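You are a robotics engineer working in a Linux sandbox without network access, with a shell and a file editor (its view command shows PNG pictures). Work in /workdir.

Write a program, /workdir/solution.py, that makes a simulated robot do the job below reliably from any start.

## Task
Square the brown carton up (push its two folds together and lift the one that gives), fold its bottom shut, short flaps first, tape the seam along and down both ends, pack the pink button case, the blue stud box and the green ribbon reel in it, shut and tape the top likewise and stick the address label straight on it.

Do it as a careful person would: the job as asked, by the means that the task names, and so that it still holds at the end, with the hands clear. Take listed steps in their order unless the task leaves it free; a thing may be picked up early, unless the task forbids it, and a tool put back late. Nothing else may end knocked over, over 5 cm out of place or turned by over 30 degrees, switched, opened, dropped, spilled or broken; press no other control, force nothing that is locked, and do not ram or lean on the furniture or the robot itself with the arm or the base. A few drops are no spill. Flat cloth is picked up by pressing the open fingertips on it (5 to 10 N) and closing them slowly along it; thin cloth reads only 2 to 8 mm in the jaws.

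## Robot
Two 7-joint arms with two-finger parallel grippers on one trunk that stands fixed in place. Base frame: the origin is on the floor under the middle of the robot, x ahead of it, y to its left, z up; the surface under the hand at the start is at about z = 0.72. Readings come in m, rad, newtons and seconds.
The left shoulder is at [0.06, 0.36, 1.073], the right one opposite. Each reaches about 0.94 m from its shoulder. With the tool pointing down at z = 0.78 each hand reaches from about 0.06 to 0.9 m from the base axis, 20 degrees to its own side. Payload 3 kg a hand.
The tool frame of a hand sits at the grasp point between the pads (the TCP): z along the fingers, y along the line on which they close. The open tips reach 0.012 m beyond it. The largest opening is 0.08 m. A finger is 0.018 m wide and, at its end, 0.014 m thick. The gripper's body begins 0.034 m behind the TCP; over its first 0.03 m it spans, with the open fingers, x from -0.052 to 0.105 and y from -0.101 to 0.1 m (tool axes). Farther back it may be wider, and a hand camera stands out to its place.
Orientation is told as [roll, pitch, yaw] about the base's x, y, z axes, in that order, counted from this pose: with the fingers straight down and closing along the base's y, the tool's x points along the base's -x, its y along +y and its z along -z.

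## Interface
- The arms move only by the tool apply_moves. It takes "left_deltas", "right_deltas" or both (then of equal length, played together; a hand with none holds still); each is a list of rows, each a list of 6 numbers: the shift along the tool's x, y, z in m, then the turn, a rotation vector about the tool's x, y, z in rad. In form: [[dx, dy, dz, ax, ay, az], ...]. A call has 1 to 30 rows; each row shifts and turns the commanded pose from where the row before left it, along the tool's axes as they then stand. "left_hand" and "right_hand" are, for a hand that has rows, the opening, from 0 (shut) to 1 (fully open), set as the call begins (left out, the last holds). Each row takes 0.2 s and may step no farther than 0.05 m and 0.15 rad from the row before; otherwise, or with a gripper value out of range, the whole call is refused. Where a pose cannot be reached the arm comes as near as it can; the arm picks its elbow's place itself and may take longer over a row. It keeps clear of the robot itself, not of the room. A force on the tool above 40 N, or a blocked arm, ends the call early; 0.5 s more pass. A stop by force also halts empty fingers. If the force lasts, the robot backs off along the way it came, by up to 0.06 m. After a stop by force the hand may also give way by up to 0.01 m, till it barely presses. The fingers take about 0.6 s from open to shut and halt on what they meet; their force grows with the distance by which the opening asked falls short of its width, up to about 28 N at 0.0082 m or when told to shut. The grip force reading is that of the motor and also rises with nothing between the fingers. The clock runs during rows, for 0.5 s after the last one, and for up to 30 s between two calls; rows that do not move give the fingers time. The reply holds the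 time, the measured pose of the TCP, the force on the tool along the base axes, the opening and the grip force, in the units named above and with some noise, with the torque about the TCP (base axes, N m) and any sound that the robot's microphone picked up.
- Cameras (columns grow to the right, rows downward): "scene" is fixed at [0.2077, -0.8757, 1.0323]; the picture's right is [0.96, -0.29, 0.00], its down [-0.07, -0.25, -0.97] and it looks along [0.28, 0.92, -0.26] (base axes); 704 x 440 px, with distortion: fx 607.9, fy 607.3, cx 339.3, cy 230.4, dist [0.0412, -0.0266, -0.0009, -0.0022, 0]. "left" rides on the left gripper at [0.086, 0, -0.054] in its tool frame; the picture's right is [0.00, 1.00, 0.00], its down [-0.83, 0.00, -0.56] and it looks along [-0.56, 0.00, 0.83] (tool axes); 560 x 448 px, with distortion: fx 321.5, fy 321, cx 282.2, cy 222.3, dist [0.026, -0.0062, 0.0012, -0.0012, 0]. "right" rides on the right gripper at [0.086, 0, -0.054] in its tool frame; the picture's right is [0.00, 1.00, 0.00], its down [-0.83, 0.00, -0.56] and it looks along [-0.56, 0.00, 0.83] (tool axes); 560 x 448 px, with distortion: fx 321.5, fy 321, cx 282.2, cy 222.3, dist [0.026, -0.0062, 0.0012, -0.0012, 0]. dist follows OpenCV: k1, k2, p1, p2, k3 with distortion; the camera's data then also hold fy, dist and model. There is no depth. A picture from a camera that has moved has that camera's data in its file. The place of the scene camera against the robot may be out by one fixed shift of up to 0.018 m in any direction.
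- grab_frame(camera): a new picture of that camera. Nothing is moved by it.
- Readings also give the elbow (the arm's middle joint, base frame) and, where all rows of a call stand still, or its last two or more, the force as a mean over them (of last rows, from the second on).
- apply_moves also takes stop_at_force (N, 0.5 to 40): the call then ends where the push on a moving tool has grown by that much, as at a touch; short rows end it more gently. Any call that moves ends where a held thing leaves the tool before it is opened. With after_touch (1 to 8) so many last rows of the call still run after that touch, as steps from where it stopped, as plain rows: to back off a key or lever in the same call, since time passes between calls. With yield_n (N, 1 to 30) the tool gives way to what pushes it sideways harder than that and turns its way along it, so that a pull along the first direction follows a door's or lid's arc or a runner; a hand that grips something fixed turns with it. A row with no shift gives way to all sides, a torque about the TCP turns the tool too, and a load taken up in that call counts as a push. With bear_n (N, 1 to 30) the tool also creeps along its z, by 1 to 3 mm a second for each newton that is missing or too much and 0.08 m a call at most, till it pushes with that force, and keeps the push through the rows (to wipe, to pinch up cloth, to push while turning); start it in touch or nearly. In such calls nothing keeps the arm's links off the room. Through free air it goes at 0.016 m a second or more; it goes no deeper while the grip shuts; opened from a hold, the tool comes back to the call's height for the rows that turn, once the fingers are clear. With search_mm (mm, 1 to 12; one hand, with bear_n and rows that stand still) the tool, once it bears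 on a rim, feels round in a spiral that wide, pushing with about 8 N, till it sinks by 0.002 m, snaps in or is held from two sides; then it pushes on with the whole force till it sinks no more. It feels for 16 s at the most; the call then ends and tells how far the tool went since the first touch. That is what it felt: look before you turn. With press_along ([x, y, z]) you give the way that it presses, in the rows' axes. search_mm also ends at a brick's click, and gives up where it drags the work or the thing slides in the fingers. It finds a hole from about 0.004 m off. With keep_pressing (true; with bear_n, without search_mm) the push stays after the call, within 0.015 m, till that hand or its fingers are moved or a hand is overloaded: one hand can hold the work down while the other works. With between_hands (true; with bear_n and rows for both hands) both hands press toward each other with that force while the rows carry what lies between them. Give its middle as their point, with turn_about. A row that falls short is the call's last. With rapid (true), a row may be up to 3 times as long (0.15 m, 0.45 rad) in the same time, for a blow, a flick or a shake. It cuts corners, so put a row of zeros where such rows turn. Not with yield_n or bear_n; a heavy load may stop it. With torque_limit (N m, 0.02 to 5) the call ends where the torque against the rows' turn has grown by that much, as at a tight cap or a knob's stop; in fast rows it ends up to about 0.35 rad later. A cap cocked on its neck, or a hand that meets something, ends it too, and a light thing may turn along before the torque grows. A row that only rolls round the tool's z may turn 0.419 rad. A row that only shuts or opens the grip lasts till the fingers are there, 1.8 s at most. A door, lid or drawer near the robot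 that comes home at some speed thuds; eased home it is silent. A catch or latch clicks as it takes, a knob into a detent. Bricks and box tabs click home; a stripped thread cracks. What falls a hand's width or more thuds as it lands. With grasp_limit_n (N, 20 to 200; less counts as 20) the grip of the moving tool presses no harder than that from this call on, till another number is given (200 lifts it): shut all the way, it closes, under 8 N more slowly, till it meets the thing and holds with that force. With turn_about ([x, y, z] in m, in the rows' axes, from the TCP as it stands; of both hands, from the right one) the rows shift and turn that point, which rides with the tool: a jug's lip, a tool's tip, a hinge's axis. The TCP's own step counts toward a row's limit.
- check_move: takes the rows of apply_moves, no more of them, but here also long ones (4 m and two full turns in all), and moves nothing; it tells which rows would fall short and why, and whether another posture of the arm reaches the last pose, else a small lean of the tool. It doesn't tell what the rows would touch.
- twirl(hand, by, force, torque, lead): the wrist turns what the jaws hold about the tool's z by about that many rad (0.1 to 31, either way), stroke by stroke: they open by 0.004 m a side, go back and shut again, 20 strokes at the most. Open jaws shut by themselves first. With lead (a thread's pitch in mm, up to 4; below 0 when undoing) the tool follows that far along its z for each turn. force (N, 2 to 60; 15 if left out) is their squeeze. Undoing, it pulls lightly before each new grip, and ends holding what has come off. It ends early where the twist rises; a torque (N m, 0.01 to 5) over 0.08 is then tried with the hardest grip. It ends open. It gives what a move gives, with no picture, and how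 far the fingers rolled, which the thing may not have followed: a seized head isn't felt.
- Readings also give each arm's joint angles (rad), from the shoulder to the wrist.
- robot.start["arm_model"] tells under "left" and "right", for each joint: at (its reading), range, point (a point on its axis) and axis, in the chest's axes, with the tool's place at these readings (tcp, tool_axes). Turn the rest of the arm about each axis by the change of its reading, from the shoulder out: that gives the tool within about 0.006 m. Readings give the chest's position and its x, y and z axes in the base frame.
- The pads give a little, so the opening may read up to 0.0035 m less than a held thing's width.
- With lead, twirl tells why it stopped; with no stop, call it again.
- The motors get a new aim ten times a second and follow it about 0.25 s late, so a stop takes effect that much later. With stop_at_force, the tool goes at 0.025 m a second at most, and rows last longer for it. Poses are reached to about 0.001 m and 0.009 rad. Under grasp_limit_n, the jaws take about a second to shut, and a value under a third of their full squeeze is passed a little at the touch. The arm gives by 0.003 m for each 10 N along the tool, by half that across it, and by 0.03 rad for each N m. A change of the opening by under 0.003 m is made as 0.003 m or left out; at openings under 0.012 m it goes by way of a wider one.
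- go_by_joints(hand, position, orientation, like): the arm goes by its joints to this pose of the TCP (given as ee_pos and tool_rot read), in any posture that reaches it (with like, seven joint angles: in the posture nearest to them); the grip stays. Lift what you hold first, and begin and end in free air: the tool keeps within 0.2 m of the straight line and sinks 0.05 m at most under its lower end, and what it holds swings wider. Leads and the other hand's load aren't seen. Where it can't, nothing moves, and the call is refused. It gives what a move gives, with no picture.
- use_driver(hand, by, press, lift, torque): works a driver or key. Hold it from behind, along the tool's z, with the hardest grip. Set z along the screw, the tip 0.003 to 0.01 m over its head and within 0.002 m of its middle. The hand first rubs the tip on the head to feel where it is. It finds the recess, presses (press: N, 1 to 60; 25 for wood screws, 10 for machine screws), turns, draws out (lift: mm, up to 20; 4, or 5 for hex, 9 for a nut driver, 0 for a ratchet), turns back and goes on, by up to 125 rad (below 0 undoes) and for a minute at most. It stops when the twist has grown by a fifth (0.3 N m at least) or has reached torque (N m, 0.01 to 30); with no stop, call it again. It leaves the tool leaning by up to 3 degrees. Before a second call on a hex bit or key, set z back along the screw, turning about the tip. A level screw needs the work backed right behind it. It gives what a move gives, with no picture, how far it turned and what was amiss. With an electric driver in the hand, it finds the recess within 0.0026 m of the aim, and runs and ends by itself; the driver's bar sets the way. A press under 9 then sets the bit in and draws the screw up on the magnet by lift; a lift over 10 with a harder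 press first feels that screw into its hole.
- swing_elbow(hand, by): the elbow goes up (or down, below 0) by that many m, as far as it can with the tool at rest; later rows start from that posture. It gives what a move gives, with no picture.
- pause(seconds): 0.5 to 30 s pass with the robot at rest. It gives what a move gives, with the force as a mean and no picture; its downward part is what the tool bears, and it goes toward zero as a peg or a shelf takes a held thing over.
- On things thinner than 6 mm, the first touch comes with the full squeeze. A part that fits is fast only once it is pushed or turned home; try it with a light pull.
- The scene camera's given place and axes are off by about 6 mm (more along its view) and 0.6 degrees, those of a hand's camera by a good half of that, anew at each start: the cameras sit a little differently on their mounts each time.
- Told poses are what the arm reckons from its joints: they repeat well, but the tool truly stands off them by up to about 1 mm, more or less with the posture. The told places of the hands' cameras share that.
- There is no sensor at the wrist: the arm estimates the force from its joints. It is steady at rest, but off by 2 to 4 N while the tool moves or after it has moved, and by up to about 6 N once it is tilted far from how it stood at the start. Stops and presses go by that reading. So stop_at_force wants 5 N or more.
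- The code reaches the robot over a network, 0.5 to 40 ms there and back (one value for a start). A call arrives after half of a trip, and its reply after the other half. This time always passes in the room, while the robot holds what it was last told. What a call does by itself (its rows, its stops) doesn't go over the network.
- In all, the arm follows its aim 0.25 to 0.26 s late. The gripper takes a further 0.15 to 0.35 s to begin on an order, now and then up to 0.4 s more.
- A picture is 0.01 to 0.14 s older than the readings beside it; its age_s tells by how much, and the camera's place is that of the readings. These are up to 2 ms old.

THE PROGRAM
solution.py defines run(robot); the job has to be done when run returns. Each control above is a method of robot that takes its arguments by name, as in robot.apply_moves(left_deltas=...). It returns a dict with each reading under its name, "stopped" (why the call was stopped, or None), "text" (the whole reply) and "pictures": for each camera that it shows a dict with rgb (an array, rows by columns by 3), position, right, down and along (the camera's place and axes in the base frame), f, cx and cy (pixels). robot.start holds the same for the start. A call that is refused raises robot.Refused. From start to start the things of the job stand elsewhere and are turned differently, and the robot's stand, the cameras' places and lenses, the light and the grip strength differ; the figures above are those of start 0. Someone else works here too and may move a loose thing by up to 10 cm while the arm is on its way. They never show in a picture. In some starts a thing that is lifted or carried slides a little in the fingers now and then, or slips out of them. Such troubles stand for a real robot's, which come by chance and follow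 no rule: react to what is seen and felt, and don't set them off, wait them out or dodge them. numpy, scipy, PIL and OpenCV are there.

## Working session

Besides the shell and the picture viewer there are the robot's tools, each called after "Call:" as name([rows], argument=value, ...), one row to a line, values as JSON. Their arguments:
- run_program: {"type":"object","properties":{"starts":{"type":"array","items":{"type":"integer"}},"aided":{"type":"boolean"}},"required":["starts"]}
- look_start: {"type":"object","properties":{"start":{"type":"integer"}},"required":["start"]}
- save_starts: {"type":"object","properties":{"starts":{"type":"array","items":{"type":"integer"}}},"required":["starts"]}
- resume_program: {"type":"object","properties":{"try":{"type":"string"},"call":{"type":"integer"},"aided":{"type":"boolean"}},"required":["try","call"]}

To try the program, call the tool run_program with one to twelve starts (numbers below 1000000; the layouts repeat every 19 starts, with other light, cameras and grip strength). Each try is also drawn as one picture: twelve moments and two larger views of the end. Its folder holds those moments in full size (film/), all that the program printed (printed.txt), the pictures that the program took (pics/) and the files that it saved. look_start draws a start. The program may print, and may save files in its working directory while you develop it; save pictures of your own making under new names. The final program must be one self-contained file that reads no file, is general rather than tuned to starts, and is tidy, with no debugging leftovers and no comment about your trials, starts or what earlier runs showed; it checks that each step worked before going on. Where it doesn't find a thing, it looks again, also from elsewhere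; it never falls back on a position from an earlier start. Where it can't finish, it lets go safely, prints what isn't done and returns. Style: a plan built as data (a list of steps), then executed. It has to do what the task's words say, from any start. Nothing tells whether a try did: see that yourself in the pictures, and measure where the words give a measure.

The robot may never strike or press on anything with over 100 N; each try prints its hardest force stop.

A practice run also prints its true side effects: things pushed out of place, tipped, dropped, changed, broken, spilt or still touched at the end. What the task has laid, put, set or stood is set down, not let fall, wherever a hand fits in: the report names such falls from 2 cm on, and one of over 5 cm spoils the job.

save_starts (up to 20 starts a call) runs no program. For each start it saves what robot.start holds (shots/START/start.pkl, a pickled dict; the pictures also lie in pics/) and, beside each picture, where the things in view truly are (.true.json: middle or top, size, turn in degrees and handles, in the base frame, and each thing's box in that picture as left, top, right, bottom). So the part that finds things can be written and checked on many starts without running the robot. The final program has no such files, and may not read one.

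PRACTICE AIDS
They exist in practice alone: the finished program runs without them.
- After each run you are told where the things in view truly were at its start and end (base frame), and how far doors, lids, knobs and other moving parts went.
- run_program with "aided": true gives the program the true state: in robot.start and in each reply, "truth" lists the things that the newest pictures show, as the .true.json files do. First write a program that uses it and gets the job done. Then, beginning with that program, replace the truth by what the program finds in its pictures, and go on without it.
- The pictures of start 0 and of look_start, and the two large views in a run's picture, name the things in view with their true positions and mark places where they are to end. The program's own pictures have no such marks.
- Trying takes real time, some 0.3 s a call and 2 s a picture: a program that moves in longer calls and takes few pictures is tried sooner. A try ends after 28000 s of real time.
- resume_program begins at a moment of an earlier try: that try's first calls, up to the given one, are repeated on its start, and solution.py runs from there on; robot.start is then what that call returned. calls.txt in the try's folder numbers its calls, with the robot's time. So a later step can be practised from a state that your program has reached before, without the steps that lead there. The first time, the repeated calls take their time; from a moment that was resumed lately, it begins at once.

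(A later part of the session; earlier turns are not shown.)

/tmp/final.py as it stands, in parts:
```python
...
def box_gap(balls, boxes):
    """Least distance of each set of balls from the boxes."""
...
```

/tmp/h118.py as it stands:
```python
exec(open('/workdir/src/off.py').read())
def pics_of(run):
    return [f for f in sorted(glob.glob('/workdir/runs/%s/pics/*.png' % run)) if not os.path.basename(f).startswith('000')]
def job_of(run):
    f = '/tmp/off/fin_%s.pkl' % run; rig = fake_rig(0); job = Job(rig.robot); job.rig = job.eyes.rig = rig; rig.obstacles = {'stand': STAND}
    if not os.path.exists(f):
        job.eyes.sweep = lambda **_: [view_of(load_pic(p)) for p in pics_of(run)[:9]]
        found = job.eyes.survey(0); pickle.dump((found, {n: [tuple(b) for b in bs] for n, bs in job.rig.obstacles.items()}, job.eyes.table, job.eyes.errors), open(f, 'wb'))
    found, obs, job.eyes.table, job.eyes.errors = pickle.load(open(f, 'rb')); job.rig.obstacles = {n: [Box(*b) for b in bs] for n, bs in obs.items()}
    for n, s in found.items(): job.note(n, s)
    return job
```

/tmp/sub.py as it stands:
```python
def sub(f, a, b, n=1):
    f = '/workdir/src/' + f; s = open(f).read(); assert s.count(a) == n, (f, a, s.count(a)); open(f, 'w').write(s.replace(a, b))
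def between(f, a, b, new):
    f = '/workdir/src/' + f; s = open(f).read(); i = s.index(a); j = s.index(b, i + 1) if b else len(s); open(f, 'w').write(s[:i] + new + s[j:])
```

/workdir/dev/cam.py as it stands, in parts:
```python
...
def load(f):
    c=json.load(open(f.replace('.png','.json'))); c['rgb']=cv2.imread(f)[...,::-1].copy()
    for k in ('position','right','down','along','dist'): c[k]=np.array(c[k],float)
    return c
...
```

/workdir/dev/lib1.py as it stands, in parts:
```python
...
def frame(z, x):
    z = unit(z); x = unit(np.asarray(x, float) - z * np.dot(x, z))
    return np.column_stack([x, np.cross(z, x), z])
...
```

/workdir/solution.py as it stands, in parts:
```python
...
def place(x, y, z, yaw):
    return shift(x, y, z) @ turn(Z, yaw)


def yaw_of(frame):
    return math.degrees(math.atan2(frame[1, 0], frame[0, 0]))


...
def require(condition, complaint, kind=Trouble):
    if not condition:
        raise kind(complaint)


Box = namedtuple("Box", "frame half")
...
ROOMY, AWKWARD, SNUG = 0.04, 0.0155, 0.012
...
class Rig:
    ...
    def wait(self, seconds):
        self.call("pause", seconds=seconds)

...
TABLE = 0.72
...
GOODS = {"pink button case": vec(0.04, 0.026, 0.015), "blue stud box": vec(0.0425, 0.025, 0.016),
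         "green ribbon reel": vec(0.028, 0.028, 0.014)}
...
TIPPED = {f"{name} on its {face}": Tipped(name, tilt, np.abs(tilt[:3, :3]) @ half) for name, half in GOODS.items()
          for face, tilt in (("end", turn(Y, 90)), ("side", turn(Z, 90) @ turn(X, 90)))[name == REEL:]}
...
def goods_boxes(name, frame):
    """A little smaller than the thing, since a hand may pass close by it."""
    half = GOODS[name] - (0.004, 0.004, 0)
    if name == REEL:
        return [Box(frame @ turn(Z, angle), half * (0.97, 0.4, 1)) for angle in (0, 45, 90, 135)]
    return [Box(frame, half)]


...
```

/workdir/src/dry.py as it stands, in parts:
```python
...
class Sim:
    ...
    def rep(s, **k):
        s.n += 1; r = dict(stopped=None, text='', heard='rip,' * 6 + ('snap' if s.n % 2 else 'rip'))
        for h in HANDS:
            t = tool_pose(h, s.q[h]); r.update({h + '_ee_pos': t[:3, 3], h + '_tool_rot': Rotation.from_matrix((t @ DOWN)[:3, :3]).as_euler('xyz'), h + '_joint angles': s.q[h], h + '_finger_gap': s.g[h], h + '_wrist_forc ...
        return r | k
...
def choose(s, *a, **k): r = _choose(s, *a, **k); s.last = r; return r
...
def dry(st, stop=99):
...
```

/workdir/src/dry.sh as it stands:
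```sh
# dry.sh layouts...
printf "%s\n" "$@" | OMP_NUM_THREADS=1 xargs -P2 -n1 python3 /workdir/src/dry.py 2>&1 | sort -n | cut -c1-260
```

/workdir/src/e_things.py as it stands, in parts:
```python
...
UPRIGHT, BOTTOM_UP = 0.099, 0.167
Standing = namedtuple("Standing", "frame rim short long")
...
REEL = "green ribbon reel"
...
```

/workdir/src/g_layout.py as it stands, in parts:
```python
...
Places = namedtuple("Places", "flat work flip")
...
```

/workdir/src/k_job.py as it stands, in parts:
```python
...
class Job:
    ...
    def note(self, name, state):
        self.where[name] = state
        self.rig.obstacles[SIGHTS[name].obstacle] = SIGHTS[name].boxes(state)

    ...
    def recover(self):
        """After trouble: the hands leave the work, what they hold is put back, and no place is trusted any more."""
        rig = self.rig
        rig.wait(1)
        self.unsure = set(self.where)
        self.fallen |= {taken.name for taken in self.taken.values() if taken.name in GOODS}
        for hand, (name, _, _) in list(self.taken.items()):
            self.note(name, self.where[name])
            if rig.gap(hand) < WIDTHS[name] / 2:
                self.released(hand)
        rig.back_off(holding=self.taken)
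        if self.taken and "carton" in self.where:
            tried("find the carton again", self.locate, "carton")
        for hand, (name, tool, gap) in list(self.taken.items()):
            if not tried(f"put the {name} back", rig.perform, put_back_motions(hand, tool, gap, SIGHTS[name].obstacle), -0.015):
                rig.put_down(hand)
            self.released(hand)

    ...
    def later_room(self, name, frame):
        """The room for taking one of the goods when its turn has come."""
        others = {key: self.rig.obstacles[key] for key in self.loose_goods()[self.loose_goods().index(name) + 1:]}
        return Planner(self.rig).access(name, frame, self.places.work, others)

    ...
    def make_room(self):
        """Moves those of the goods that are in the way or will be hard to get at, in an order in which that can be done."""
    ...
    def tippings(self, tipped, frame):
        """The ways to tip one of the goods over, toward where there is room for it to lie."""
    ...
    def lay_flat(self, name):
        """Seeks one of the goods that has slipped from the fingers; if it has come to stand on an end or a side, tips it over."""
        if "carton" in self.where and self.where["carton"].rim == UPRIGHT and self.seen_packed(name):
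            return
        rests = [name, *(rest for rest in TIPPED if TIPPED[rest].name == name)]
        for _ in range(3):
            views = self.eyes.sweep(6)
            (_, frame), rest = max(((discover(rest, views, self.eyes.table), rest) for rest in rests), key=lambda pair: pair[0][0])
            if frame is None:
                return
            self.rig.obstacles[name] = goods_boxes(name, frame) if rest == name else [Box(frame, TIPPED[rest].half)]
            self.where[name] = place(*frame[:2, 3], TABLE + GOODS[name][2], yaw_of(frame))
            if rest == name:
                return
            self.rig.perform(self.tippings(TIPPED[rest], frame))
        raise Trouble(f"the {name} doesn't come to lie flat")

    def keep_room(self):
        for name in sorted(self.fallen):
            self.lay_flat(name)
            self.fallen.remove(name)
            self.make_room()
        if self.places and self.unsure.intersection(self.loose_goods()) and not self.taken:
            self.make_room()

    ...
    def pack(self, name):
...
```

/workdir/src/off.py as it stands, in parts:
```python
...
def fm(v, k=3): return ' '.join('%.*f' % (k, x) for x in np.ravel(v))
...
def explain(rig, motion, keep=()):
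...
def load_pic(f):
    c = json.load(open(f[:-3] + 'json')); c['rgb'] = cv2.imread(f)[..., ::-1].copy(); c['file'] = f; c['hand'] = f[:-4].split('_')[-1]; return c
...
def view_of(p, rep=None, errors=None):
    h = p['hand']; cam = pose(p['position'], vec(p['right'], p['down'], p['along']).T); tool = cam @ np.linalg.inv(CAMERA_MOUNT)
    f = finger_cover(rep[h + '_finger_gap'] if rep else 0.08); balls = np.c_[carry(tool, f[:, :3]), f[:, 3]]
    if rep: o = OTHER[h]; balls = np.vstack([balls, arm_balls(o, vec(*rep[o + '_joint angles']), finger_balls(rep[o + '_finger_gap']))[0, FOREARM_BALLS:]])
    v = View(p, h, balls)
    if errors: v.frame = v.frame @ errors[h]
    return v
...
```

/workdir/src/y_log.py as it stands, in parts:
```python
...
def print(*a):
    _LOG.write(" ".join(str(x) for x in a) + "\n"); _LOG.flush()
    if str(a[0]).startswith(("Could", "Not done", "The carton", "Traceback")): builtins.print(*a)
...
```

View /workdir/runs/119_start106/film.png

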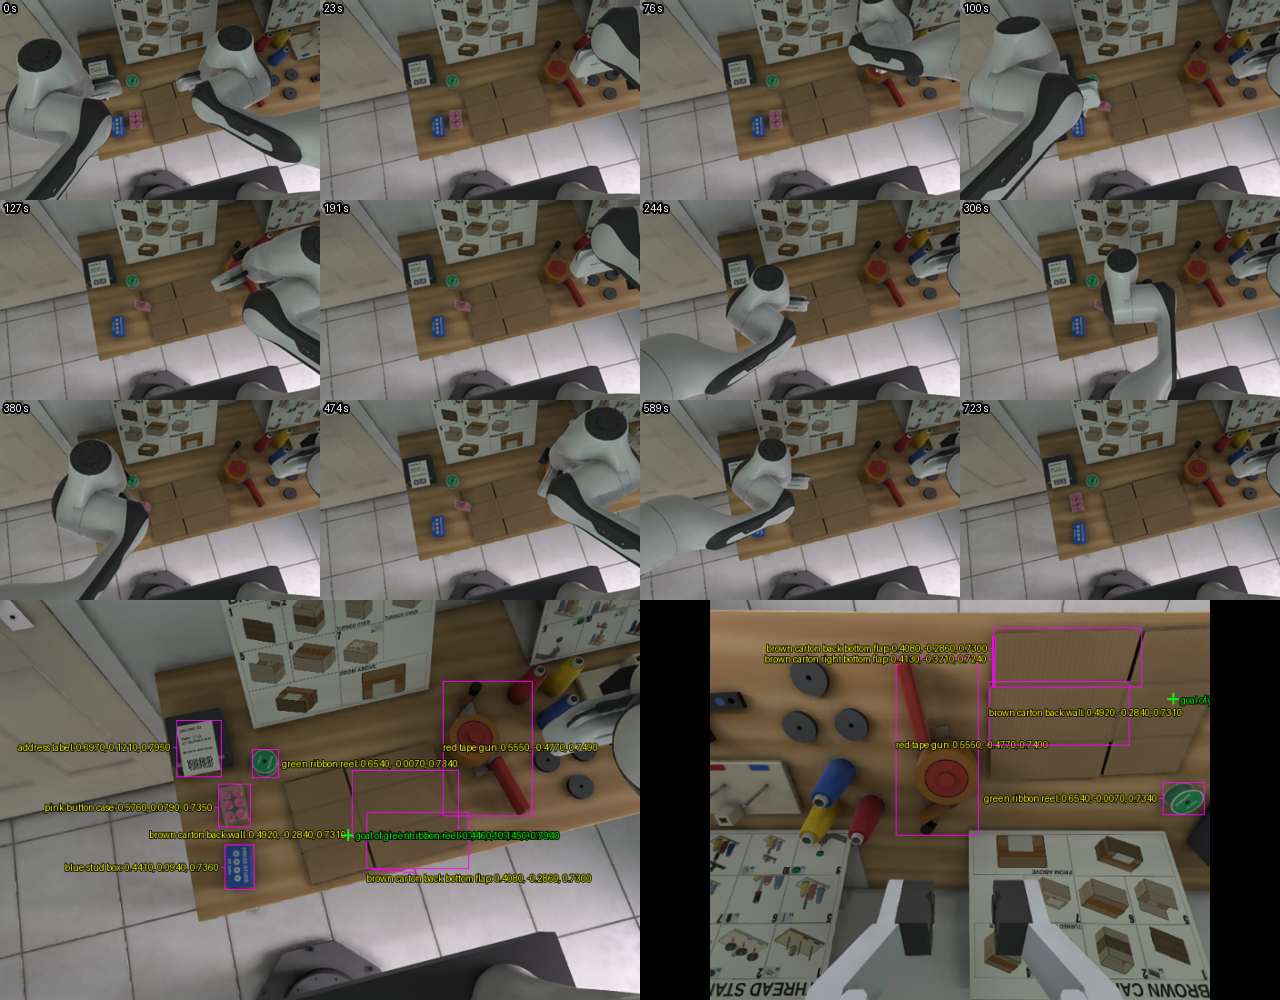

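```bash
cd /workdir/src; python3 - <<'E'
exec(open('/tmp/sub.py').read())
sub('k_job.py','''            if frame is None:
                return
            self.rig.obstacles[name] = goods_boxes(name, frame) if rest == name else [Box(frame, TIPPED[rest].half)]
            self.where[name] = place(*frame[:2, 3], TABLE + GOODS[name][2], yaw_of(frame))
            if rest == name:
                return
            self.rig.perform''','''            require(frame is not None, f"the {name} is not to be seen")
            self.note(name, place(*frame[:2, 3], TABLE + GOODS[name][2], yaw_of(frame)))
            if rest == name:
                return
            self.rig.obstacles[name] = [Box(frame, TIPPED[rest].half)]
            self.rig.perform''')
sub('k_job.py','''            self.fallen.remove(name)
            self.make_room()
''','''            self.fallen.remove(name)
''')
sub('k_job.py','''        rig.wait(1)
        self.unsure = set(self.where)
        self.fallen |= {taken.name for taken in self.taken.values() if taken.name in GOODS}
''','''        self.unsure = set(self.where)
        self.fallen |= {taken.name for taken in self.taken.values() if taken.name in GOODS}
        rig.wait(1)
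''')
E
cat [a-w]_*.py > ../solution.py; python3 -m py_compile ../solution.py; awk 'length>140{print FILENAME": "FNR": "length}' [a-w]_*.py; cat dry.py | cut -c1-200 | sed -n 1,75p
cat > /tmp/t106b.py <<'E'
exec(open('/tmp/h118.py').read())
job=job_of('118_start106'); F=pics_of('118_start106'); P='pink button case'
sw=[[view_of(load_pic(f),None,job.eyes.errors) for f in fs] for fs in (F[14:20],F[:6])]
job.eyes.sweep=lambda n: sw.pop(0)
def perform(ms, least=0.0):
    r,q,m=job.rig.choose(ms,bearable=SNUG); print('room %.3f'%r, len(ms), explain(job.rig,m)); print([fm(list(l.poses[-1].values())[0][:3,3]) for l in m.legs])
job.rig.perform=perform
job.fallen={P}; job.keep_room(); print(job.fallen, fm(job.where[P][:3,3]))
for rest,t in TIPPED.items():
    fr=place(0.45,-0.62+0.75,TABLE+t.half[2],30); job.rig.obstacles[t.name]=[Box(fr,t.half)]; print(rest, fm(t.half)); perform(job.tippings(t,fr)); job.note(t.name,job.where[t.name])
E
OMP_NUM_THREADS=1 timeout 60 python3 /tmp/t106b.py
```

```text
"""dry run of the whole job on kinematics: python3 dry.py layouts...  (a layout >= 100 is a jittered one)"""
exec(open('/workdir/src/off.py').read())
import traceback
class Sim:
    class Refused(Exception): pass
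    def __init__(s, rig):
        s.rig = rig; s.q = {h: rig.joints(h) for h in HANDS}; s.aim = {h: tool_pose(h, s.q[h]) for h in HANDS}; s.g = dict.fromkeys(HANDS, 0.08); s.width = 0; s.n = 0; s.worst = (1, '')
    def rep(s, **k):
        s.n += 1; r = dict(stopped=None, text='', heard='rip,' * 6 + ('snap' if s.n % 2 else 'rip'))
        for h in HANDS:
            t = tool_pose(h, s.q[h]); r.update({h + '_ee_pos': t[:3, 3], h + '_tool_rot': Rotation.from_matrix((t @ DOWN)[:3, :3]).as_euler('xyz'), h + '_joint angles': s.q[h], h + '_finger_gap': s.g[
        return r | k
    def pause(s, seconds): return s.rep()
    def go_by_joints(s, hand, position, like, orientation):
        s.q[hand] = vec(*like) + 0.0; s.aim[hand] = tool_pose(hand, s.q[hand]); return s.rep()
    def apply_moves(s, **a):
        for h in HANDS:
            if h + '_hand' in a: s.g[h] = a[h + '_hand'] * FULL_GAP or s.width
            for row in a.get(h + '_deltas', ()):
                s.aim[h] = s.aim[h] @ pose(row[:3], Rotation.from_rotvec(row[3:]).as_matrix()); w = follow(h, s.q[h], [s.aim[h]] * 2)
                if not len(w): s.aim[h] = tool_pose(h, s.q[h]); return s.rep(text='out of reach')
                s.q[h] = w[0, -1]
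        g = ball_gap(*(s.rig.balls(h, s.q[h], s.g[h]) for h in HANDS))[0]
        if g < s.worst[0]: s.worst = (g, s.step)
        return s.rep()
recognise = lambda name, views, guess, **k: (1.0, guess)
is_gone = lambda *a: False
tape_shares = lambda *a: [1]
tint_shares = lambda *a: np.ma.zeros(3)
place_inside = lambda name, *a: 0.05 * Job.end
Eyes.view = lambda s, h: None
_handle, _set_down, _choose, _tp = Job.handle, Job.set_down, Rig.choose, Rig.take_postures
def handle(s, name, legs): s.rig.robot.width = WIDTHS.get(name, 0); return _handle(s, name, legs)
def set_down(s, *a): Job.end = _set_down(s, *a); return Job.end
Job.handle, Job.set_down = handle, set_down
_prepare = Rig.prepare
def choose(s, *a, **k): r = _choose(s, *a, **k); s.last = r; return r
def prepare(s, *a, **k):
    try: return _prepare(s, *a, **k)
    finally:
        if s.last[0] < 0.008: OUT.append('%s:room %d%s' % (s.robot.step, 1000 * s.last[0], ' (%s %s)' % (sys._getframe(1).f_code.co_name, explain(s, s.last[2], k.get('keep', ()))) if s.last[0] < 0 els
def tp(s, goals):
    t = time.process_time()
    try: _tp(s, goals)
    finally:
        if time.process_time() - t > 4: OUT.append('%s:route %.0fs' % (s.robot.step, time.process_time() - t))
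Rig.choose, Rig.prepare, Rig.take_postures = choose, prepare, tp
def jitter(job, seed):
    """things moved about as between the layouts"""
    R = np.random.default_rng(seed); rig = job.rig; P = Planner(rig); old = dict(job.where)
    for _ in range(5000):
        for n, f in old.items():
            d = 0.04 if n in GOODS else 0.02
            job.note(n, place(*(f[:3, 3] + (*R.uniform(-d, d, 2), 0)), yaw_of(f) + R.uniform(-1, 1) * (180 if n in GOODS else 6)))
        keys = [SIGHTS[n].obstacle for n in old]
        if all(box_gap(surface_points(rig.obstacles[k], 0.01), rig.boxes((k, 'table'))) > (0.018 if k in GOODS else 0.002) for k in keys) and all(P.margin(rig.obstacles[k]) > -0.5 and box_gap(np.r_[jo
    for n, f in old.items(): job.note(n, f)
    OUT.append('nojitter')
def dry(st, stop=99):
    global OUT; OUT = []
    job = layout_job(st % 19 if st < 100 else (st - 100) % 19); rig = job.rig; sim = rig.robot = Sim(rig); rig.reading.update(sim.rep()); t0 = time.process_time(); rig.random = np.random.default_rng(s
    if st >= 100: jitter(job, st)
    def survey(job):
        job.gun_rest = job.where['tape gun']; pf = '/tmp/off/places_%d.pkl' % st
        if os.environ.get('PLAN') or not os.path.exists(pf):
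            pl, swept = Planner(rig).places(*(job.where[name] for name in ("flat carton", "tape gun", "label"))); pickle.dump((tuple(pl), swept), open(pf, 'wb'))
        pl, job.swept = pickle.load(open(pf, 'rb')); job.places = Places(*pl); OUT.append('%s %d %.0fs' % (fm(pl[1][:2, 3]), yaw_of(pl[1]), time.process_time() - t0))
    for i, step in enumerate(PLAN[:stop]):
        sim.step = i
        try: survey(job) if i == 0 else step.action(job, *step.arguments)
        except Trouble as e: OUT.append('%d FAIL %s' % (i, e)); job.failed = True; break
    print(st, '%.0fs' % (time.process_time() - t0), 'arms %d@%s' % (1000 * sim.worst[0], sim.worst[1]), '|', '; '.join(OUT), flush=True)
    return job
if __name__ == '__main__' and len(sys.argv) > 1:
    for st in sys.argv[1:]: dry(int(st))
room 0.055 24 54 l:carton b56 @68%; 63 l:feeder b41 @68%
['0.486 -0.007 0.800', '0.563 -0.038 0.799', '0.563 -0.038 0.899']
set() 0.483 0.015 0.735
pink button case on its end 0.015 0.026 0.040
room 0.036 24 36 l:blue stud box b56 @42%; 105 l:feeder b35 @68%
['0.412 0.108 0.800', '0.484 0.149 0.799', '0.484 0.149 0.899']
pink button case on its side 0.015 0.040 0.026
room 0.010 24 9 l:blue stud box b56 @42%; 67 l:stand b13 @0%
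['0.411 0.113 0.772', '0.464 0.144 0.781', '0.464 0.144 0.881']
blue stud box on its end 0.016 0.025 0.043
room 0.076 24 75 l:pink button case b58 @68%; 80 l:feeder b54 @36%
['0.489 0.152 0.805', '0.413 0.109 0.803', '0.413 0.109 0.903']
blue stud box on its side 0.016 0.043 0.025
room 0.060 24 60 l:feeder b54 @36%; 61 l:pink button case b41 @42%
['0.489 0.153 0.770', '0.437 0.122 0.781', '0.437 0.122 0.881']
green ribbon reel on its side 0.014 0.028 0.028
room 0.013 24 13 l:blue stud box b56 @42%; 63 l:pink button case b35 @42%
['0.412 0.114 0.776', '0.467 0.146 0.782', '0.467 0.146 0.882']
```

```bash
cd /workdir/src; cat > /tmp/d2.py <<'E'
import sys
L=sys.argv[1:]; sys.argv=sys.argv[:1]
exec(open('/workdir/src/dry.py').read())
for st in L:
    if st=='w':
        exec(open('/tmp/h118.py').read().split('\n',1)[1])
        OUT=[]; job=job_of('118_start105'); rig=job.rig; sim=rig.robot=Sim(rig); sim.step=0; rig.reading.update(sim.rep()); P='pink button case'
        pl,job.swept=pickle.load(open('/tmp/off/places_10.pkl','rb')); job.places=Places(*pl)
        job.note('carton', Standing(place(0.429,-0.258,TABLE,-29), UPRIGHT, 0, -58)); job.note(P, place(0.539,-0.139,0.735,-145))
        job.note('blue stud box', place(0.521,0.037,0.736,87)); job.note(REEL, place(0.607,-0.343,0.734,0))
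        t=time.time(); job.make_room(); print('wedge', [fm(job.where[n][:2,3]) for n in GOODS], '%.0fs'%(time.time()-t), OUT); job.pack(P); print('packed',OUT,flush=True)
    else:
        job=dry(int(st),2); print('   ',st,[('%d/%d'%(1000*box_gap(job.swept,goods_boxes(n,job.where[n])),1000*job.later_room(n,job.where[n]))) for n in GOODS],flush=True)
E
(OMP_NUM_THREADS=1 timeout 80 python3 /tmp/d2.py w 0 1 2 3 4 > /tmp/oa 2>&1 &  OMP_NUM_THREADS=1 timeout 80 python3 /tmp/d2.py 11 18 5 6 7 8 9 10 > /tmp/ob 2>&1; wait); cat /tmp/oa /tmp/ob | cut -c1-250
```

```text
wedge ['0.359 0.026', '0.521 0.037', '0.607 -0.343'] 27s ['0:room 5']
packed ['0:room 5']
0 8s arms 180@1 | 0.400 -0.207 -15 0s
    0 ['17/24', '25/16', '22/11']
1 11s arms 243@1 | 0.420 -0.137 -19 0s
    1 ['11/26', '18/25', '60/16']
11 24s arms 180@1 | 0.482 -0.171 -32 0s
    11 ['18/20', '21/12', '32/12']
18 48s arms 138@1 | 0.400 -0.225 -15 0s; 1:room 4
    18 ['24/13', '19/13', '44/14']
```

```bash
cd /workdir/src; (OMP_NUM_THREADS=1 timeout 60 python3 /tmp/d2.py 2 3 4 9 > /tmp/oa 2>&1 &  OMP_NUM_THREADS=1 timeout 60 python3 /tmp/d2.py 5 6 7 8 10 > /tmp/ob 2>&1; wait); cat /tmp/oa /tmp/ob | cut -c1-250; cp -r /workdir/src /workdir/bak/src_120; cat [a-w]_*.py | cmp - ../solution.py
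```

```text
2 33s arms 233@1 | 0.388 -0.188 -10 0s; 1:room 2
    2 ['11/28', '133/12', '29/11']
3 20s arms 272@1 | 0.400 -0.200 -15 0s
    3 ['20/43', '18/25', '59/15']
4 4s arms 162@1 | 0.420 -0.132 -19 0s
5 21s arms 157@1 | 0.388 -0.200 -10 0s
    5 ['10/13', '30/19', '22/17']
6 15s arms 286@1 | 0.400 -0.157 -15 0s; 1:room 7
    6 ['40/13', '21/27', '21/19']
7 9s arms 362@1 | 0.482 -0.172 -32 0s; 1:room 7
    7 ['11/43', '19/17', '27/15']
```

Call:
run_program(starts=[114,115,116,117,118,119,120,121,122,123,124,125])

```text
start 114: the program ran to its end; ended at 1296 s after 663 calls; force stops 0; side effects: none; picture: runs/120_start114/film.png
truly, at the start (base frame, m): pink button case middle [0.303, 0.1, 0.735], turned 17.0 degrees; brown carton inside top [0.385, -0.12, 0.793], turned -90.0 degrees; blue stud box middle [0.452, 0.155, 0.736], turned -157.0 degrees; green ribbon reel middle [0.607, -0.04, 0.734], turned -70.0 degrees; address label middle [0.557, 0.095, 0.795], turned -90.0 degrees; leaflet middle [0.743, -0.21, 0.853], turned -90.0 degrees; brown carton back top flap middle [0.511, -0.26, 0.731], turned to 0.0 degrees (shut 90.0, open 0.0); red tape gun middle [0.461, -0.476, 0.749], turned 10.0 degrees; label feeder middle [0.583, 0.095, 0.757], turned -90.0 degrees; brown carton back wall middle [0.427, -0.26, 0.731], turned to 178.0 degrees (shut 90.0, open 0.0); brown carton front top flap middle [0.511, -0.12, 0.722], turned to 0.0 degrees (shut 90.0, open 0.0); red thread cone middle [0.582, -0.618, 0.774], turned -90.0 degrees; brown carton back bottom flap middle [0.343, -0.26, 0.731], turned to 0.0 degrees (shut 90.0, open 0.0); brown carton left top flap middle [0.507, -0.085, 0.728], turned to 0.0 degrees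 (shut 90.0, open 0.0); brown carton left wall middle [0.427, -0.085, 0.728], turned to 2.0 degrees (shut 90.0, open 0.0); blue thread cone middle [0.502, -0.66, 0.774], turned -90.0 degrees
truly, at the end (base frame, m): brown carton middle [0.476, -0.209, 0.77], turned -106.0 degrees; address label middle [0.381, -0.186, 0.82], turned 164.0 degrees; brown carton right top flap middle [0.387, -0.258, 0.814], turned to 89.9 degrees (shut 90.0, open 0.0); brown carton front top flap middle [0.442, -0.199, 0.818], turned to 90.3 degrees (shut 90.0, open 0.0); brown carton right wall middle [0.377, -0.293, 0.77], turned to 89.0 degrees (shut 90.0, open 0.0); red tape gun middle [0.462, -0.477, 0.749], turned 11.0 degrees; brown carton back top flap middle [0.372, -0.181, 0.818], turned to 90.2 degrees (shut 90.0, open 0.0); blue thread cone middle [0.502, -0.66, 0.774], turned -90.0 degrees
truly, parts that move: brown carton back top flap turns from 90 (shut) to 0 (open) degrees: 0 at the start, -102.1 to 90.3 on the way, 90.2 at the end; brown carton back wall turns from 90 (shut) to 0 (open) degrees: 178 at the start, 45.4 to 178 on the way, 91 at the end; brown carton front top flap turns from 90 (shut) to 0 (open) degrees: 0 at the start, -102.8 to 90.3 on the way, 90.3 at the end; brown carton back bottom flap turns from 90 (shut) to 0 (open) degrees: 0 at the start, 0 to 90.6 on the way, 90 at the end; brown carton left top flap turns from 90 (shut) to 0 (open) degrees: 0 at the start, 0 to 142 on the way, 89.9 at the end; brown carton left wall turns from 90 (shut) to 0 (open) degrees: 2 at the start, 2 to 134.6 on the way, 89 at the end; brown carton left bottom flap turns from 90 (shut) to 0 (open) degrees: 0 at the start, 0 to 161.1 on the way, 89.7 at the end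; brown carton front bottom flap turns from 90 (shut) to 0 (open) degrees: 0 at the start, 0 to 90.6 on the way, 90 at the end
The carton is packed, taped and labelled.

start 115: the program ran to its end; ended at 1227 s after 636 calls; force stops 0; side effects: none; picture: runs/120_start115/film.png
truly, at the start (base frame, m): brown carton middle [0.431, -0.106, 0.722], turned -76.0 degrees; pink button case middle [0.371, 0.165, 0.735], turned 65.0 degrees; brown carton inside top [0.39, -0.116, 0.793], turned -76.0 degrees; blue stud box middle [0.483, 0.107, 0.736], turned 115.0 degrees; green ribbon reel middle [0.608, -0.098, 0.734], turned -102.0 degrees; address label middle [0.631, 0.156, 0.795], turned -110.0 degrees; brown carton back top flap middle [0.546, -0.221, 0.731], turned to 0.0 degrees (shut 90.0, open 0.0); brown carton back wall middle [0.465, -0.242, 0.731], turned to 178.0 degrees (shut 90.0, open 0.0); brown carton back bottom flap middle [0.384, -0.262, 0.731], turned to 0.0 degrees (shut 90.0, open 0.0); brown carton front top flap middle [0.512, -0.086, 0.722], turned to 0.0 degrees (shut 90.0, open 0.0); brown carton left top flap middle [0.5, -0.053, 0.728], turned to 0.0 degrees (shut 90.0, open 0.0); brown carton left wall middle [0.422, -0.072, 0.728], turned to 2.0 degrees (shut 90.0, open 0.0); red tape gun middle [0.504, -0.43, 0.749], turned 3.0 degrees; brown carton front bottom flap middle [0.35, -0.126, 0.722], turned to 0.0 degrees (shut 90.0, open 0.0); brown carton left bottom flap middle [0.345, -0.091, 0.728], turned to 0.0 degrees (shut 90.0, open 0.0); label feeder middle [0.656, 0.147, 0.757], turned -110.0 degrees
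truly, at the end (base frame, m): brown carton middle [0.493, -0.169, 0.77], turned -109.0 degrees; address label middle [0.4, -0.139, 0.82], turned 161.0 degrees; brown carton right top flap middle [0.401, -0.214, 0.814], turned to 89.9 degrees (shut 90.0, open 0.0); red tape gun middle [0.504, -0.43, 0.749], turned 3.0 degrees; brown carton right wall middle [0.39, -0.248, 0.77], turned to 89.2 degrees (shut 90.0, open 0.0); brown carton front top flap middle [0.459, -0.158, 0.818], turned to 90.3 degrees (shut 90.0, open 0.0); blue thread cone middle [0.552, -0.61, 0.774], turned -90.0 degrees; brown carton back top flap middle [0.39, -0.136, 0.818], turned to 90.2 degrees (shut 90.0, open 0.0); rubber pad middle [0.462, -0.572, 0.724], turned -90.0 degrees
truly, parts that move: brown carton back top flap turns from 90 (shut) to 0 (open) degrees: 0 at the start, -101.9 to 90.3 on the way, 90.2 at the end; brown carton back wall turns from 90 (shut) to 0 (open) degrees: 178 at the start, 46.3 to 178 on the way, 90.8 at the end; brown carton back bottom flap turns from 90 (shut) to 0 (open) degrees: 0 at the start, 0 to 90.7 on the way, 90 at the end; brown carton front top flap turns from 90 (shut) to 0 (open) degrees: 0 at the start, -101.6 to 90.3 on the way, 90.3 at the end; brown carton left top flap turns from 90 (shut) to 0 (open) degrees: 0 at the start, 0 to 142.1 on the way, 89.9 at the end; brown carton left wall turns from 90 (shut) to 0 (open) degrees: 2 at the start, 2 to 133.7 on the way, 89.2 at the end; brown carton front bottom flap turns from 90 (shut) to 0 (open) degrees: 0 at the start, 0 to 90.6 on the way, 90 at the end; brown carton left bottom flap turns from 90 (shut) to 0 (open) degrees: 0 at the start, 0 to 160.6 on the way, 89.7 at the end
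The carton is packed, taped and labelled.

start 116: the program ran to its end; ended at 1325 s after 669 calls; force stops 0; side effects: none; picture: runs/120_start116/film.png
truly, at the start (base frame, m): brown carton middle [0.419, -0.117, 0.722], turned -93.0 degrees; pink button case middle [0.354, 0.129, 0.735], turned -8.0 degrees; brown carton inside top [0.377, -0.115, 0.793], turned -93.0 degrees; blue stud box middle [0.46, 0.068, 0.736], turned -85.0 degrees; green ribbon reel middle [0.58, -0.076, 0.734], turned 78.0 degrees; address label middle [0.551, 0.105, 0.795], turned -94.0 degrees; label feeder middle [0.577, 0.103, 0.757], turned -94.0 degrees; brown carton back top flap middle [0.496, -0.261, 0.731], turned to 0.0 degrees (shut 90.0, open 0.0); brown carton back wall middle [0.412, -0.257, 0.731], turned to 178.0 degrees (shut 90.0, open 0.0); brown carton front top flap middle [0.503, -0.121, 0.722], turned to 0.0 degrees (shut 90.0, open 0.0); leaflet middle [0.73, -0.221, 0.853], turned -90.0 degrees; brown carton left top flap middle [0.501, -0.086, 0.728], turned to 0.0 degrees (shut 90.0, open 0.0); brown carton left wall middle [0.421, -0.082, 0.728], turned to 2.0 degrees (shut 90.0, open 0.0); brown carton back bottom flap middle [0.328, -0.252, 0.731], turned to 0.0 degrees (shut 90.0, open 0.0); brown carton front bottom flap middle [0.336, -0.112, 0.722], turned to 0.0 degrees (shut 90.0, open 0.0); red tape gun middle [0.437, -0.456, 0.749], turned 14.0 degrees
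truly, at the end (base frame, m): brown carton middle [0.483, -0.228, 0.77], turned -107.0 degrees; address label middle [0.391, -0.201, 0.82], turned 163.0 degrees; brown carton right top flap middle [0.393, -0.276, 0.814], turned to 89.9 degrees (shut 90.0, open 0.0); brown carton front top flap middle [0.449, -0.218, 0.818], turned to 90.3 degrees (shut 90.0, open 0.0); brown carton right wall middle [0.383, -0.31, 0.77], turned to 89.1 degrees (shut 90.0, open 0.0); red tape gun middle [0.437, -0.457, 0.749], turned 14.0 degrees; brown carton back top flap middle [0.379, -0.199, 0.818], turned to 90.2 degrees (shut 90.0, open 0.0); brown carton left top flap middle [0.436, -0.14, 0.814], turned to 89.9 degrees (shut 90.0, open 0.0); blue thread cone middle [0.502, -0.66, 0.774], turned -90.0 degrees
truly, parts that move: brown carton back top flap turns from 90 (shut) to 0 (open) degrees: 0 at the start, -102.3 to 90.3 on the way, 90.2 at the end; brown carton back wall turns from 90 (shut) to 0 (open) degrees: 178 at the start, 45.3 to 178 on the way, 90.9 at the end; brown carton front top flap turns from 90 (shut) to 0 (open) degrees: 0 at the start, -102.6 to 90.3 on the way, 90.3 at the end; brown carton left top flap turns from 90 (shut) to 0 (open) degrees: 0 at the start, 0 to 142.1 on the way, 89.9 at the end; brown carton left wall turns from 90 (shut) to 0 (open) degrees: 2 at the start, 2 to 134.7 on the way, 89.1 at the end; brown carton back bottom flap turns from 90 (shut) to 0 (open) degrees: 0 at the start, 0 to 90.6 on the way, 90 at the end; brown carton front bottom flap turns from 90 (shut) to 0 (open) degrees: 0 at the start, 0 to 90.6 on the way, 90 at the end; brown carton left bottom flap turns from 90 (shut) to 0 (open) degrees: 0 at the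 start, 0 to 159.3 on the way, 89.7 at the end
The carton is packed, taped and labelled.

start 117: the program ran to its end; ended at 1400 s after 703 calls; force stops 0; side effects: none; picture: runs/120_start117/film.png
truly, at the start (base frame, m): brown carton middle [0.4, -0.169, 0.722], turned -107.0 degrees; pink button case middle [0.341, 0.03, 0.735], turned -7.0 degrees; brown carton inside top [0.36, -0.157, 0.793], turned -107.0 degrees; blue stud box middle [0.443, 0.041, 0.736], turned -101.0 degrees; green ribbon reel middle [0.598, -0.111, 0.734], turned -60.0 degrees; address label middle [0.62, 0.042, 0.795], turned -71.0 degrees; label feeder middle [0.644, 0.05, 0.757], turned -71.0 degrees; brown carton back top flap middle [0.439, -0.328, 0.731], turned to 0.0 degrees (shut 90.0, open 0.0); brown carton back wall middle [0.359, -0.303, 0.731], turned to 178.0 degrees (shut 90.0, open 0.0); brown carton front top flap middle [0.48, -0.194, 0.722], turned to 0.0 degrees (shut 90.0, open 0.0); brown carton left top flap middle [0.487, -0.159, 0.728], turned to 0.0 degrees (shut 90.0, open 0.0); brown carton left wall middle [0.41, -0.136, 0.728], turned to 2.0 degrees (shut 90.0, open 0.0); brown carton back bottom flap middle [0.278, -0.278, 0.731], turned to 0.0 degrees (shut 90.0, open 0.0); brown carton front bottom flap middle [0.32, -0.145, 0.722], turned to 0.0 degrees (shut 90.0, open 0.0); leaflet middle [0.743, -0.26, 0.853], turned -90.0 degrees; red tape gun middle [0.456, -0.52, 0.749], turned 8.0 degrees
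truly, at the end (base frame, m): brown carton middle [0.477, -0.198, 0.77], turned -111.0 degrees; address label middle [0.388, -0.166, 0.82], turned 160.0 degrees; brown carton right top flap middle [0.384, -0.239, 0.814], turned to 89.9 degrees (shut 90.0, open 0.0); red tape gun middle [0.458, -0.521, 0.749], turned 8.0 degrees; brown carton front top flap middle [0.444, -0.185, 0.818], turned to 90.3 degrees (shut 90.0, open 0.0); brown carton right wall middle [0.371, -0.273, 0.77], turned to 89.1 degrees (shut 90.0, open 0.0); brown carton back top flap middle [0.376, -0.161, 0.818], turned to 90.2 degrees (shut 90.0, open 0.0)
truly, parts that move: brown carton back top flap turns from 90 (shut) to 0 (open) degrees: 0 at the start, -102.5 to 90.3 on the way, 90.2 at the end; brown carton back wall turns from 90 (shut) to 0 (open) degrees: 178 at the start, 45.3 to 178 on the way, 90.9 at the end; brown carton front top flap turns from 90 (shut) to 0 (open) degrees: 0 at the start, -103.3 to 90.3 on the way, 90.3 at the end; brown carton left top flap turns from 90 (shut) to 0 (open) degrees: 0 at the start, 0 to 142 on the way, 89.9 at the end; brown carton left wall turns from 90 (shut) to 0 (open) degrees: 2 at the start, 2 to 134.7 on the way, 89.1 at the end; brown carton back bottom flap turns from 90 (shut) to 0 (open) degrees: 0 at the start, 0 to 90.7 on the way, 90 at the end; brown carton front bottom flap turns from 90 (shut) to 0 (open) degrees: 0 at the start, 0 to 90.6 on the way, 90 at the end; brown carton left bottom flap turns from 90 (shut) to 0 (open) degrees: 0 at the start, 0 to 160.4 on the way, 89.7 at the end
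The carton is packed, taped and labelled.

start 118: the program ran to its end; ended at 1251 s after 646 calls; force stops 0; side effects: none; picture: runs/120_start118/film.png
truly, at the start (base frame, m): brown carton middle [0.477, -0.091, 0.722], turned -113.0 degrees; pink button case middle [0.377, 0.191, 0.735], turned -152.0 degrees; brown carton inside top [0.439, -0.074, 0.793], turned -113.0 degrees; blue stud box middle [0.482, 0.138, 0.736], turned 89.0 degrees; green ribbon reel middle [0.657, 0.01, 0.734], turned -70.0 degrees; address label middle [0.639, 0.155, 0.795], turned -91.0 degrees; brown carton back top flap middle [0.499, -0.252, 0.731], turned to 0.0 degrees (shut 90.0, open 0.0); label feeder middle [0.665, 0.155, 0.757], turned -91.0 degrees; brown carton front top flap middle [0.554, -0.123, 0.722], turned to 0.0 degrees (shut 90.0, open 0.0); brown carton back wall middle [0.422, -0.219, 0.731], turned to 178.0 degrees (shut 90.0, open 0.0); brown carton left top flap middle [0.565, -0.09, 0.728], turned to 0.0 degrees (shut 90.0, open 0.0); leaflet middle [0.793, -0.16, 0.853], turned -90.0 degrees; brown carton left wall middle [0.491, -0.058, 0.728], turned to 2.0 degrees (shut 90.0, open 0.0); red tape gun middle [0.505, -0.428, 0.749], turned 8.0 degrees; brown carton back bottom flap middle [0.345, -0.186, 0.731], turned to 0.0 degrees (shut 90.0, open 0.0); brown carton left bottom flap middle [0.418, -0.027, 0.728], turned to 0.0 degrees (shut 90.0, open 0.0)
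truly, at the end (base frame, m): brown carton middle [0.489, -0.163, 0.77], turned -109.0 degrees; address label middle [0.397, -0.133, 0.82], turned 161.0 degrees; brown carton right top flap middle [0.397, -0.207, 0.814], turned to 89.9 degrees (shut 90.0, open 0.0); red tape gun middle [0.507, -0.429, 0.749], turned 8.0 degrees; brown carton right wall middle [0.386, -0.241, 0.77], turned to 89.3 degrees (shut 90.0, open 0.0); brown carton front top flap middle [0.455, -0.151, 0.818], turned to 90.3 degrees (shut 90.0, open 0.0); blue thread cone middle [0.552, -0.61, 0.774], turned -90.0 degrees; rubber pad middle [0.462, -0.572, 0.724], turned -90.0 degrees
truly, parts that move: brown carton back top flap turns from 90 (shut) to 0 (open) degrees: 0 at the start, -101.5 to 90.3 on the way, 90.2 at the end; brown carton front top flap turns from 90 (shut) to 0 (open) degrees: 0 at the start, -101.3 to 90.3 on the way, 90.3 at the end; brown carton back wall turns from 90 (shut) to 0 (open) degrees: 178 at the start, 45.8 to 178 on the way, 90.7 at the end; brown carton left top flap turns from 90 (shut) to 0 (open) degrees: 0 at the start, 0 to 142 on the way, 89.9 at the end; brown carton left wall turns from 90 (shut) to 0 (open) degrees: 2 at the start, 2 to 134.2 on the way, 89.3 at the end; brown carton back bottom flap turns from 90 (shut) to 0 (open) degrees: 0 at the start, 0 to 90.8 on the way, 90 at the end; brown carton left bottom flap turns from 90 (shut) to 0 (open) degrees: 0 at the start, 0 to 160.5 on the way, 89.7 at the end; brown carton front bottom flap turns from 90 (shut) to 0 (open) degrees: 0 at the start, 0 to 90.7 on the way, 90 at the end
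The carton is packed, taped and labelled.

start 119: the program ran to its end; ended at 1321 s after 659 calls; force stops 0; side effects: none; picture: runs/120_start119/film.png
truly, at the start (base frame, m): pink button case middle [0.384, -0.016, 0.735], turned -114.0 degrees; brown carton inside top [0.299, -0.209, 0.793], turned -83.0 degrees; blue stud box middle [0.486, -0.025, 0.736], turned -95.0 degrees; green ribbon reel middle [0.556, -0.167, 0.734], turned 62.0 degrees; address label middle [0.599, 0.022, 0.795], turned -93.0 degrees; label feeder middle [0.625, 0.021, 0.757], turned -93.0 degrees; red tape gun middle [0.454, -0.579, 0.749], turned 10.0 degrees; brown carton right top flap middle [0.44, -0.369, 0.724], turned to -0.0 degrees (shut 90.0, open 0.0); brown carton right wall middle [0.361, -0.379, 0.724], turned to 2.0 degrees (shut 90.0, open 0.0); brown carton back top flap middle [0.44, -0.334, 0.731], turned to 0.0 degrees (shut 90.0, open 0.0); brown carton back wall middle [0.357, -0.344, 0.731], turned to 178.0 degrees (shut 90.0, open 0.0); brown carton back bottom flap middle [0.273, -0.353, 0.731], turned to 0.0 degrees (shut 90.0, open 0.0); red thread cone middle [0.582, -0.718, 0.774], turned -90.0 degrees; rubber pad middle [0.412, -0.722, 0.724], turned -90.0 degrees; blue thread cone middle [0.502, -0.76, 0.774], turned -90.0 degrees; door lever middle [0.872, 0.312, 1.021], turned to -0.0 degrees (shut 0.0, open 40.0)
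truly, at the end (base frame, m): brown carton middle [0.463, -0.189, 0.77], turned -102.0 degrees; address label middle [0.368, -0.168, 0.82], turned 169.0 degrees; brown carton right top flap middle [0.378, -0.245, 0.814], turned to 89.9 degrees (shut 90.0, open 0.0); brown carton right wall middle [0.371, -0.28, 0.77], turned to 89.1 degrees (shut 90.0, open 0.0); brown carton front top flap middle [0.428, -0.181, 0.818], turned to 90.3 degrees (shut 90.0, open 0.0); red tape gun middle [0.455, -0.579, 0.749], turned 10.0 degrees; brown carton back top flap middle [0.357, -0.169, 0.818], turned to 90.2 degrees (shut 90.0, open 0.0)
truly, parts that move: brown carton right top flap turns from 90 (shut) to 0 (open) degrees: -0 at the start, -0 to 139.5 on the way, 89.9 at the end; brown carton right wall turns from 90 (shut) to 0 (open) degrees: 2 at the start, 2 to 90.6 on the way, 89.1 at the end; brown carton back top flap turns from 90 (shut) to 0 (open) degrees: 0 at the start, -102.3 to 90.3 on the way, 90.2 at the end; brown carton back wall turns from 90 (shut) to 0 (open) degrees: 178 at the start, 47.2 to 178 on the way, 90.9 at the end; brown carton back bottom flap turns from 90 (shut) to 0 (open) degrees: 0 at the start, 0 to 90.7 on the way, 90 at the end; door lever turns from 0 (shut) to 40 (open) degrees: -0 at the start, -0 to -0 on the way, -0 at the end; brown carton left top flap turns from 90 (shut) to 0 (open) degrees: 0 at the start, 0 to 142.1 on the way, 89.9 at the end; brown carton left wall turns from 90 (shut) to 0 (open) degrees: 2 at the start, 2 to 132.8 on the way, 89.1 at the end
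The carton is packed, taped and labelled.

start 120: the program ran to its end; ended at 1208 s after 619 calls; force stops 0; side effects: none; picture: runs/120_start120/film.png
truly, at the start (base frame, m): brown carton middle [0.436, -0.077, 0.722], turned -85.0 degrees; pink button case middle [0.322, 0.16, 0.735], turned 89.0 degrees; brown carton inside top [0.394, -0.08, 0.793], turned -85.0 degrees; blue stud box middle [0.411, 0.108, 0.736], turned -97.0 degrees; green ribbon reel middle [0.607, 0.01, 0.734], turned -70.0 degrees; address label middle [0.563, 0.157, 0.795], turned -103.0 degrees; leaflet middle [0.743, -0.16, 0.853], turned -90.0 degrees; brown carton back top flap middle [0.531, -0.209, 0.731], turned to 0.0 degrees (shut 90.0, open 0.0); red tape gun middle [0.555, -0.458, 0.749], turned -2.0 degrees; brown carton back wall middle [0.447, -0.216, 0.731], turned to 178.0 degrees (shut 90.0, open 0.0); label feeder middle [0.588, 0.151, 0.757], turned -103.0 degrees; brown carton front top flap middle [0.52, -0.07, 0.722], turned to 0.0 degrees (shut 90.0, open 0.0); red thread cone middle [0.582, -0.568, 0.774], turned -90.0 degrees; brown carton back bottom flap middle [0.364, -0.223, 0.731], turned to 0.0 degrees (shut 90.0, open 0.0); brown carton left top flap middle [0.513, -0.035, 0.728], turned to 0.0 degrees (shut 90.0, open 0.0); brown carton left wall middle [0.433, -0.042, 0.728], turned to 2.0 degrees (shut 90.0, open 0.0)
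truly, at the end (base frame, m): brown carton middle [0.474, -0.186, 0.77], turned -106.0 degrees; address label middle [0.381, -0.159, 0.82], turned 164.0 degrees; brown carton right top flap middle [0.385, -0.235, 0.814], turned to 89.9 degrees (shut 90.0, open 0.0); brown carton right wall middle [0.375, -0.269, 0.77], turned to 89.3 degrees (shut 90.0, open 0.0); brown carton front top flap middle [0.44, -0.176, 0.818], turned to 90.3 degrees (shut 90.0, open 0.0); blue thread cone middle [0.502, -0.61, 0.774], turned -90.0 degrees; red tape gun middle [0.556, -0.458, 0.749], turned -2.0 degrees; brown carton back top flap middle [0.37, -0.157, 0.818], turned to 90.2 degrees (shut 90.0, open 0.0); red thread cone middle [0.582, -0.568, 0.774], turned -90.0 degrees; rubber pad middle [0.412, -0.572, 0.724], turned -90.0 degrees
truly, parts that move: brown carton back top flap turns from 90 (shut) to 0 (open) degrees: 0 at the start, -103.1 to 90.3 on the way, 90.2 at the end; brown carton back wall turns from 90 (shut) to 0 (open) degrees: 178 at the start, 46 to 178 on the way, 90.7 at the end; brown carton front top flap turns from 90 (shut) to 0 (open) degrees: 0 at the start, -102 to 90.3 on the way, 90.3 at the end; brown carton back bottom flap turns from 90 (shut) to 0 (open) degrees: 0 at the start, 0 to 90.7 on the way, 90 at the end; brown carton left top flap turns from 90 (shut) to 0 (open) degrees: 0 at the start, 0 to 142 on the way, 89.9 at the end; brown carton left wall turns from 90 (shut) to 0 (open) degrees: 2 at the start, 2 to 134 on the way, 89.3 at the end; brown carton left bottom flap turns from 90 (shut) to 0 (open) degrees: 0 at the start, 0 to 160.1 on the way, 89.7 at the end; brown carton front bottom flap turns from 90 (shut) to 0 (open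) degrees: 0 at the start, 0 to 90.6 on the way, 90 at the end
The carton is packed, taped and labelled.

start 121: the program ran to its end; ended at 1227 s after 621 calls; force stops 0; side effects: none; picture: runs/120_start121/film.png
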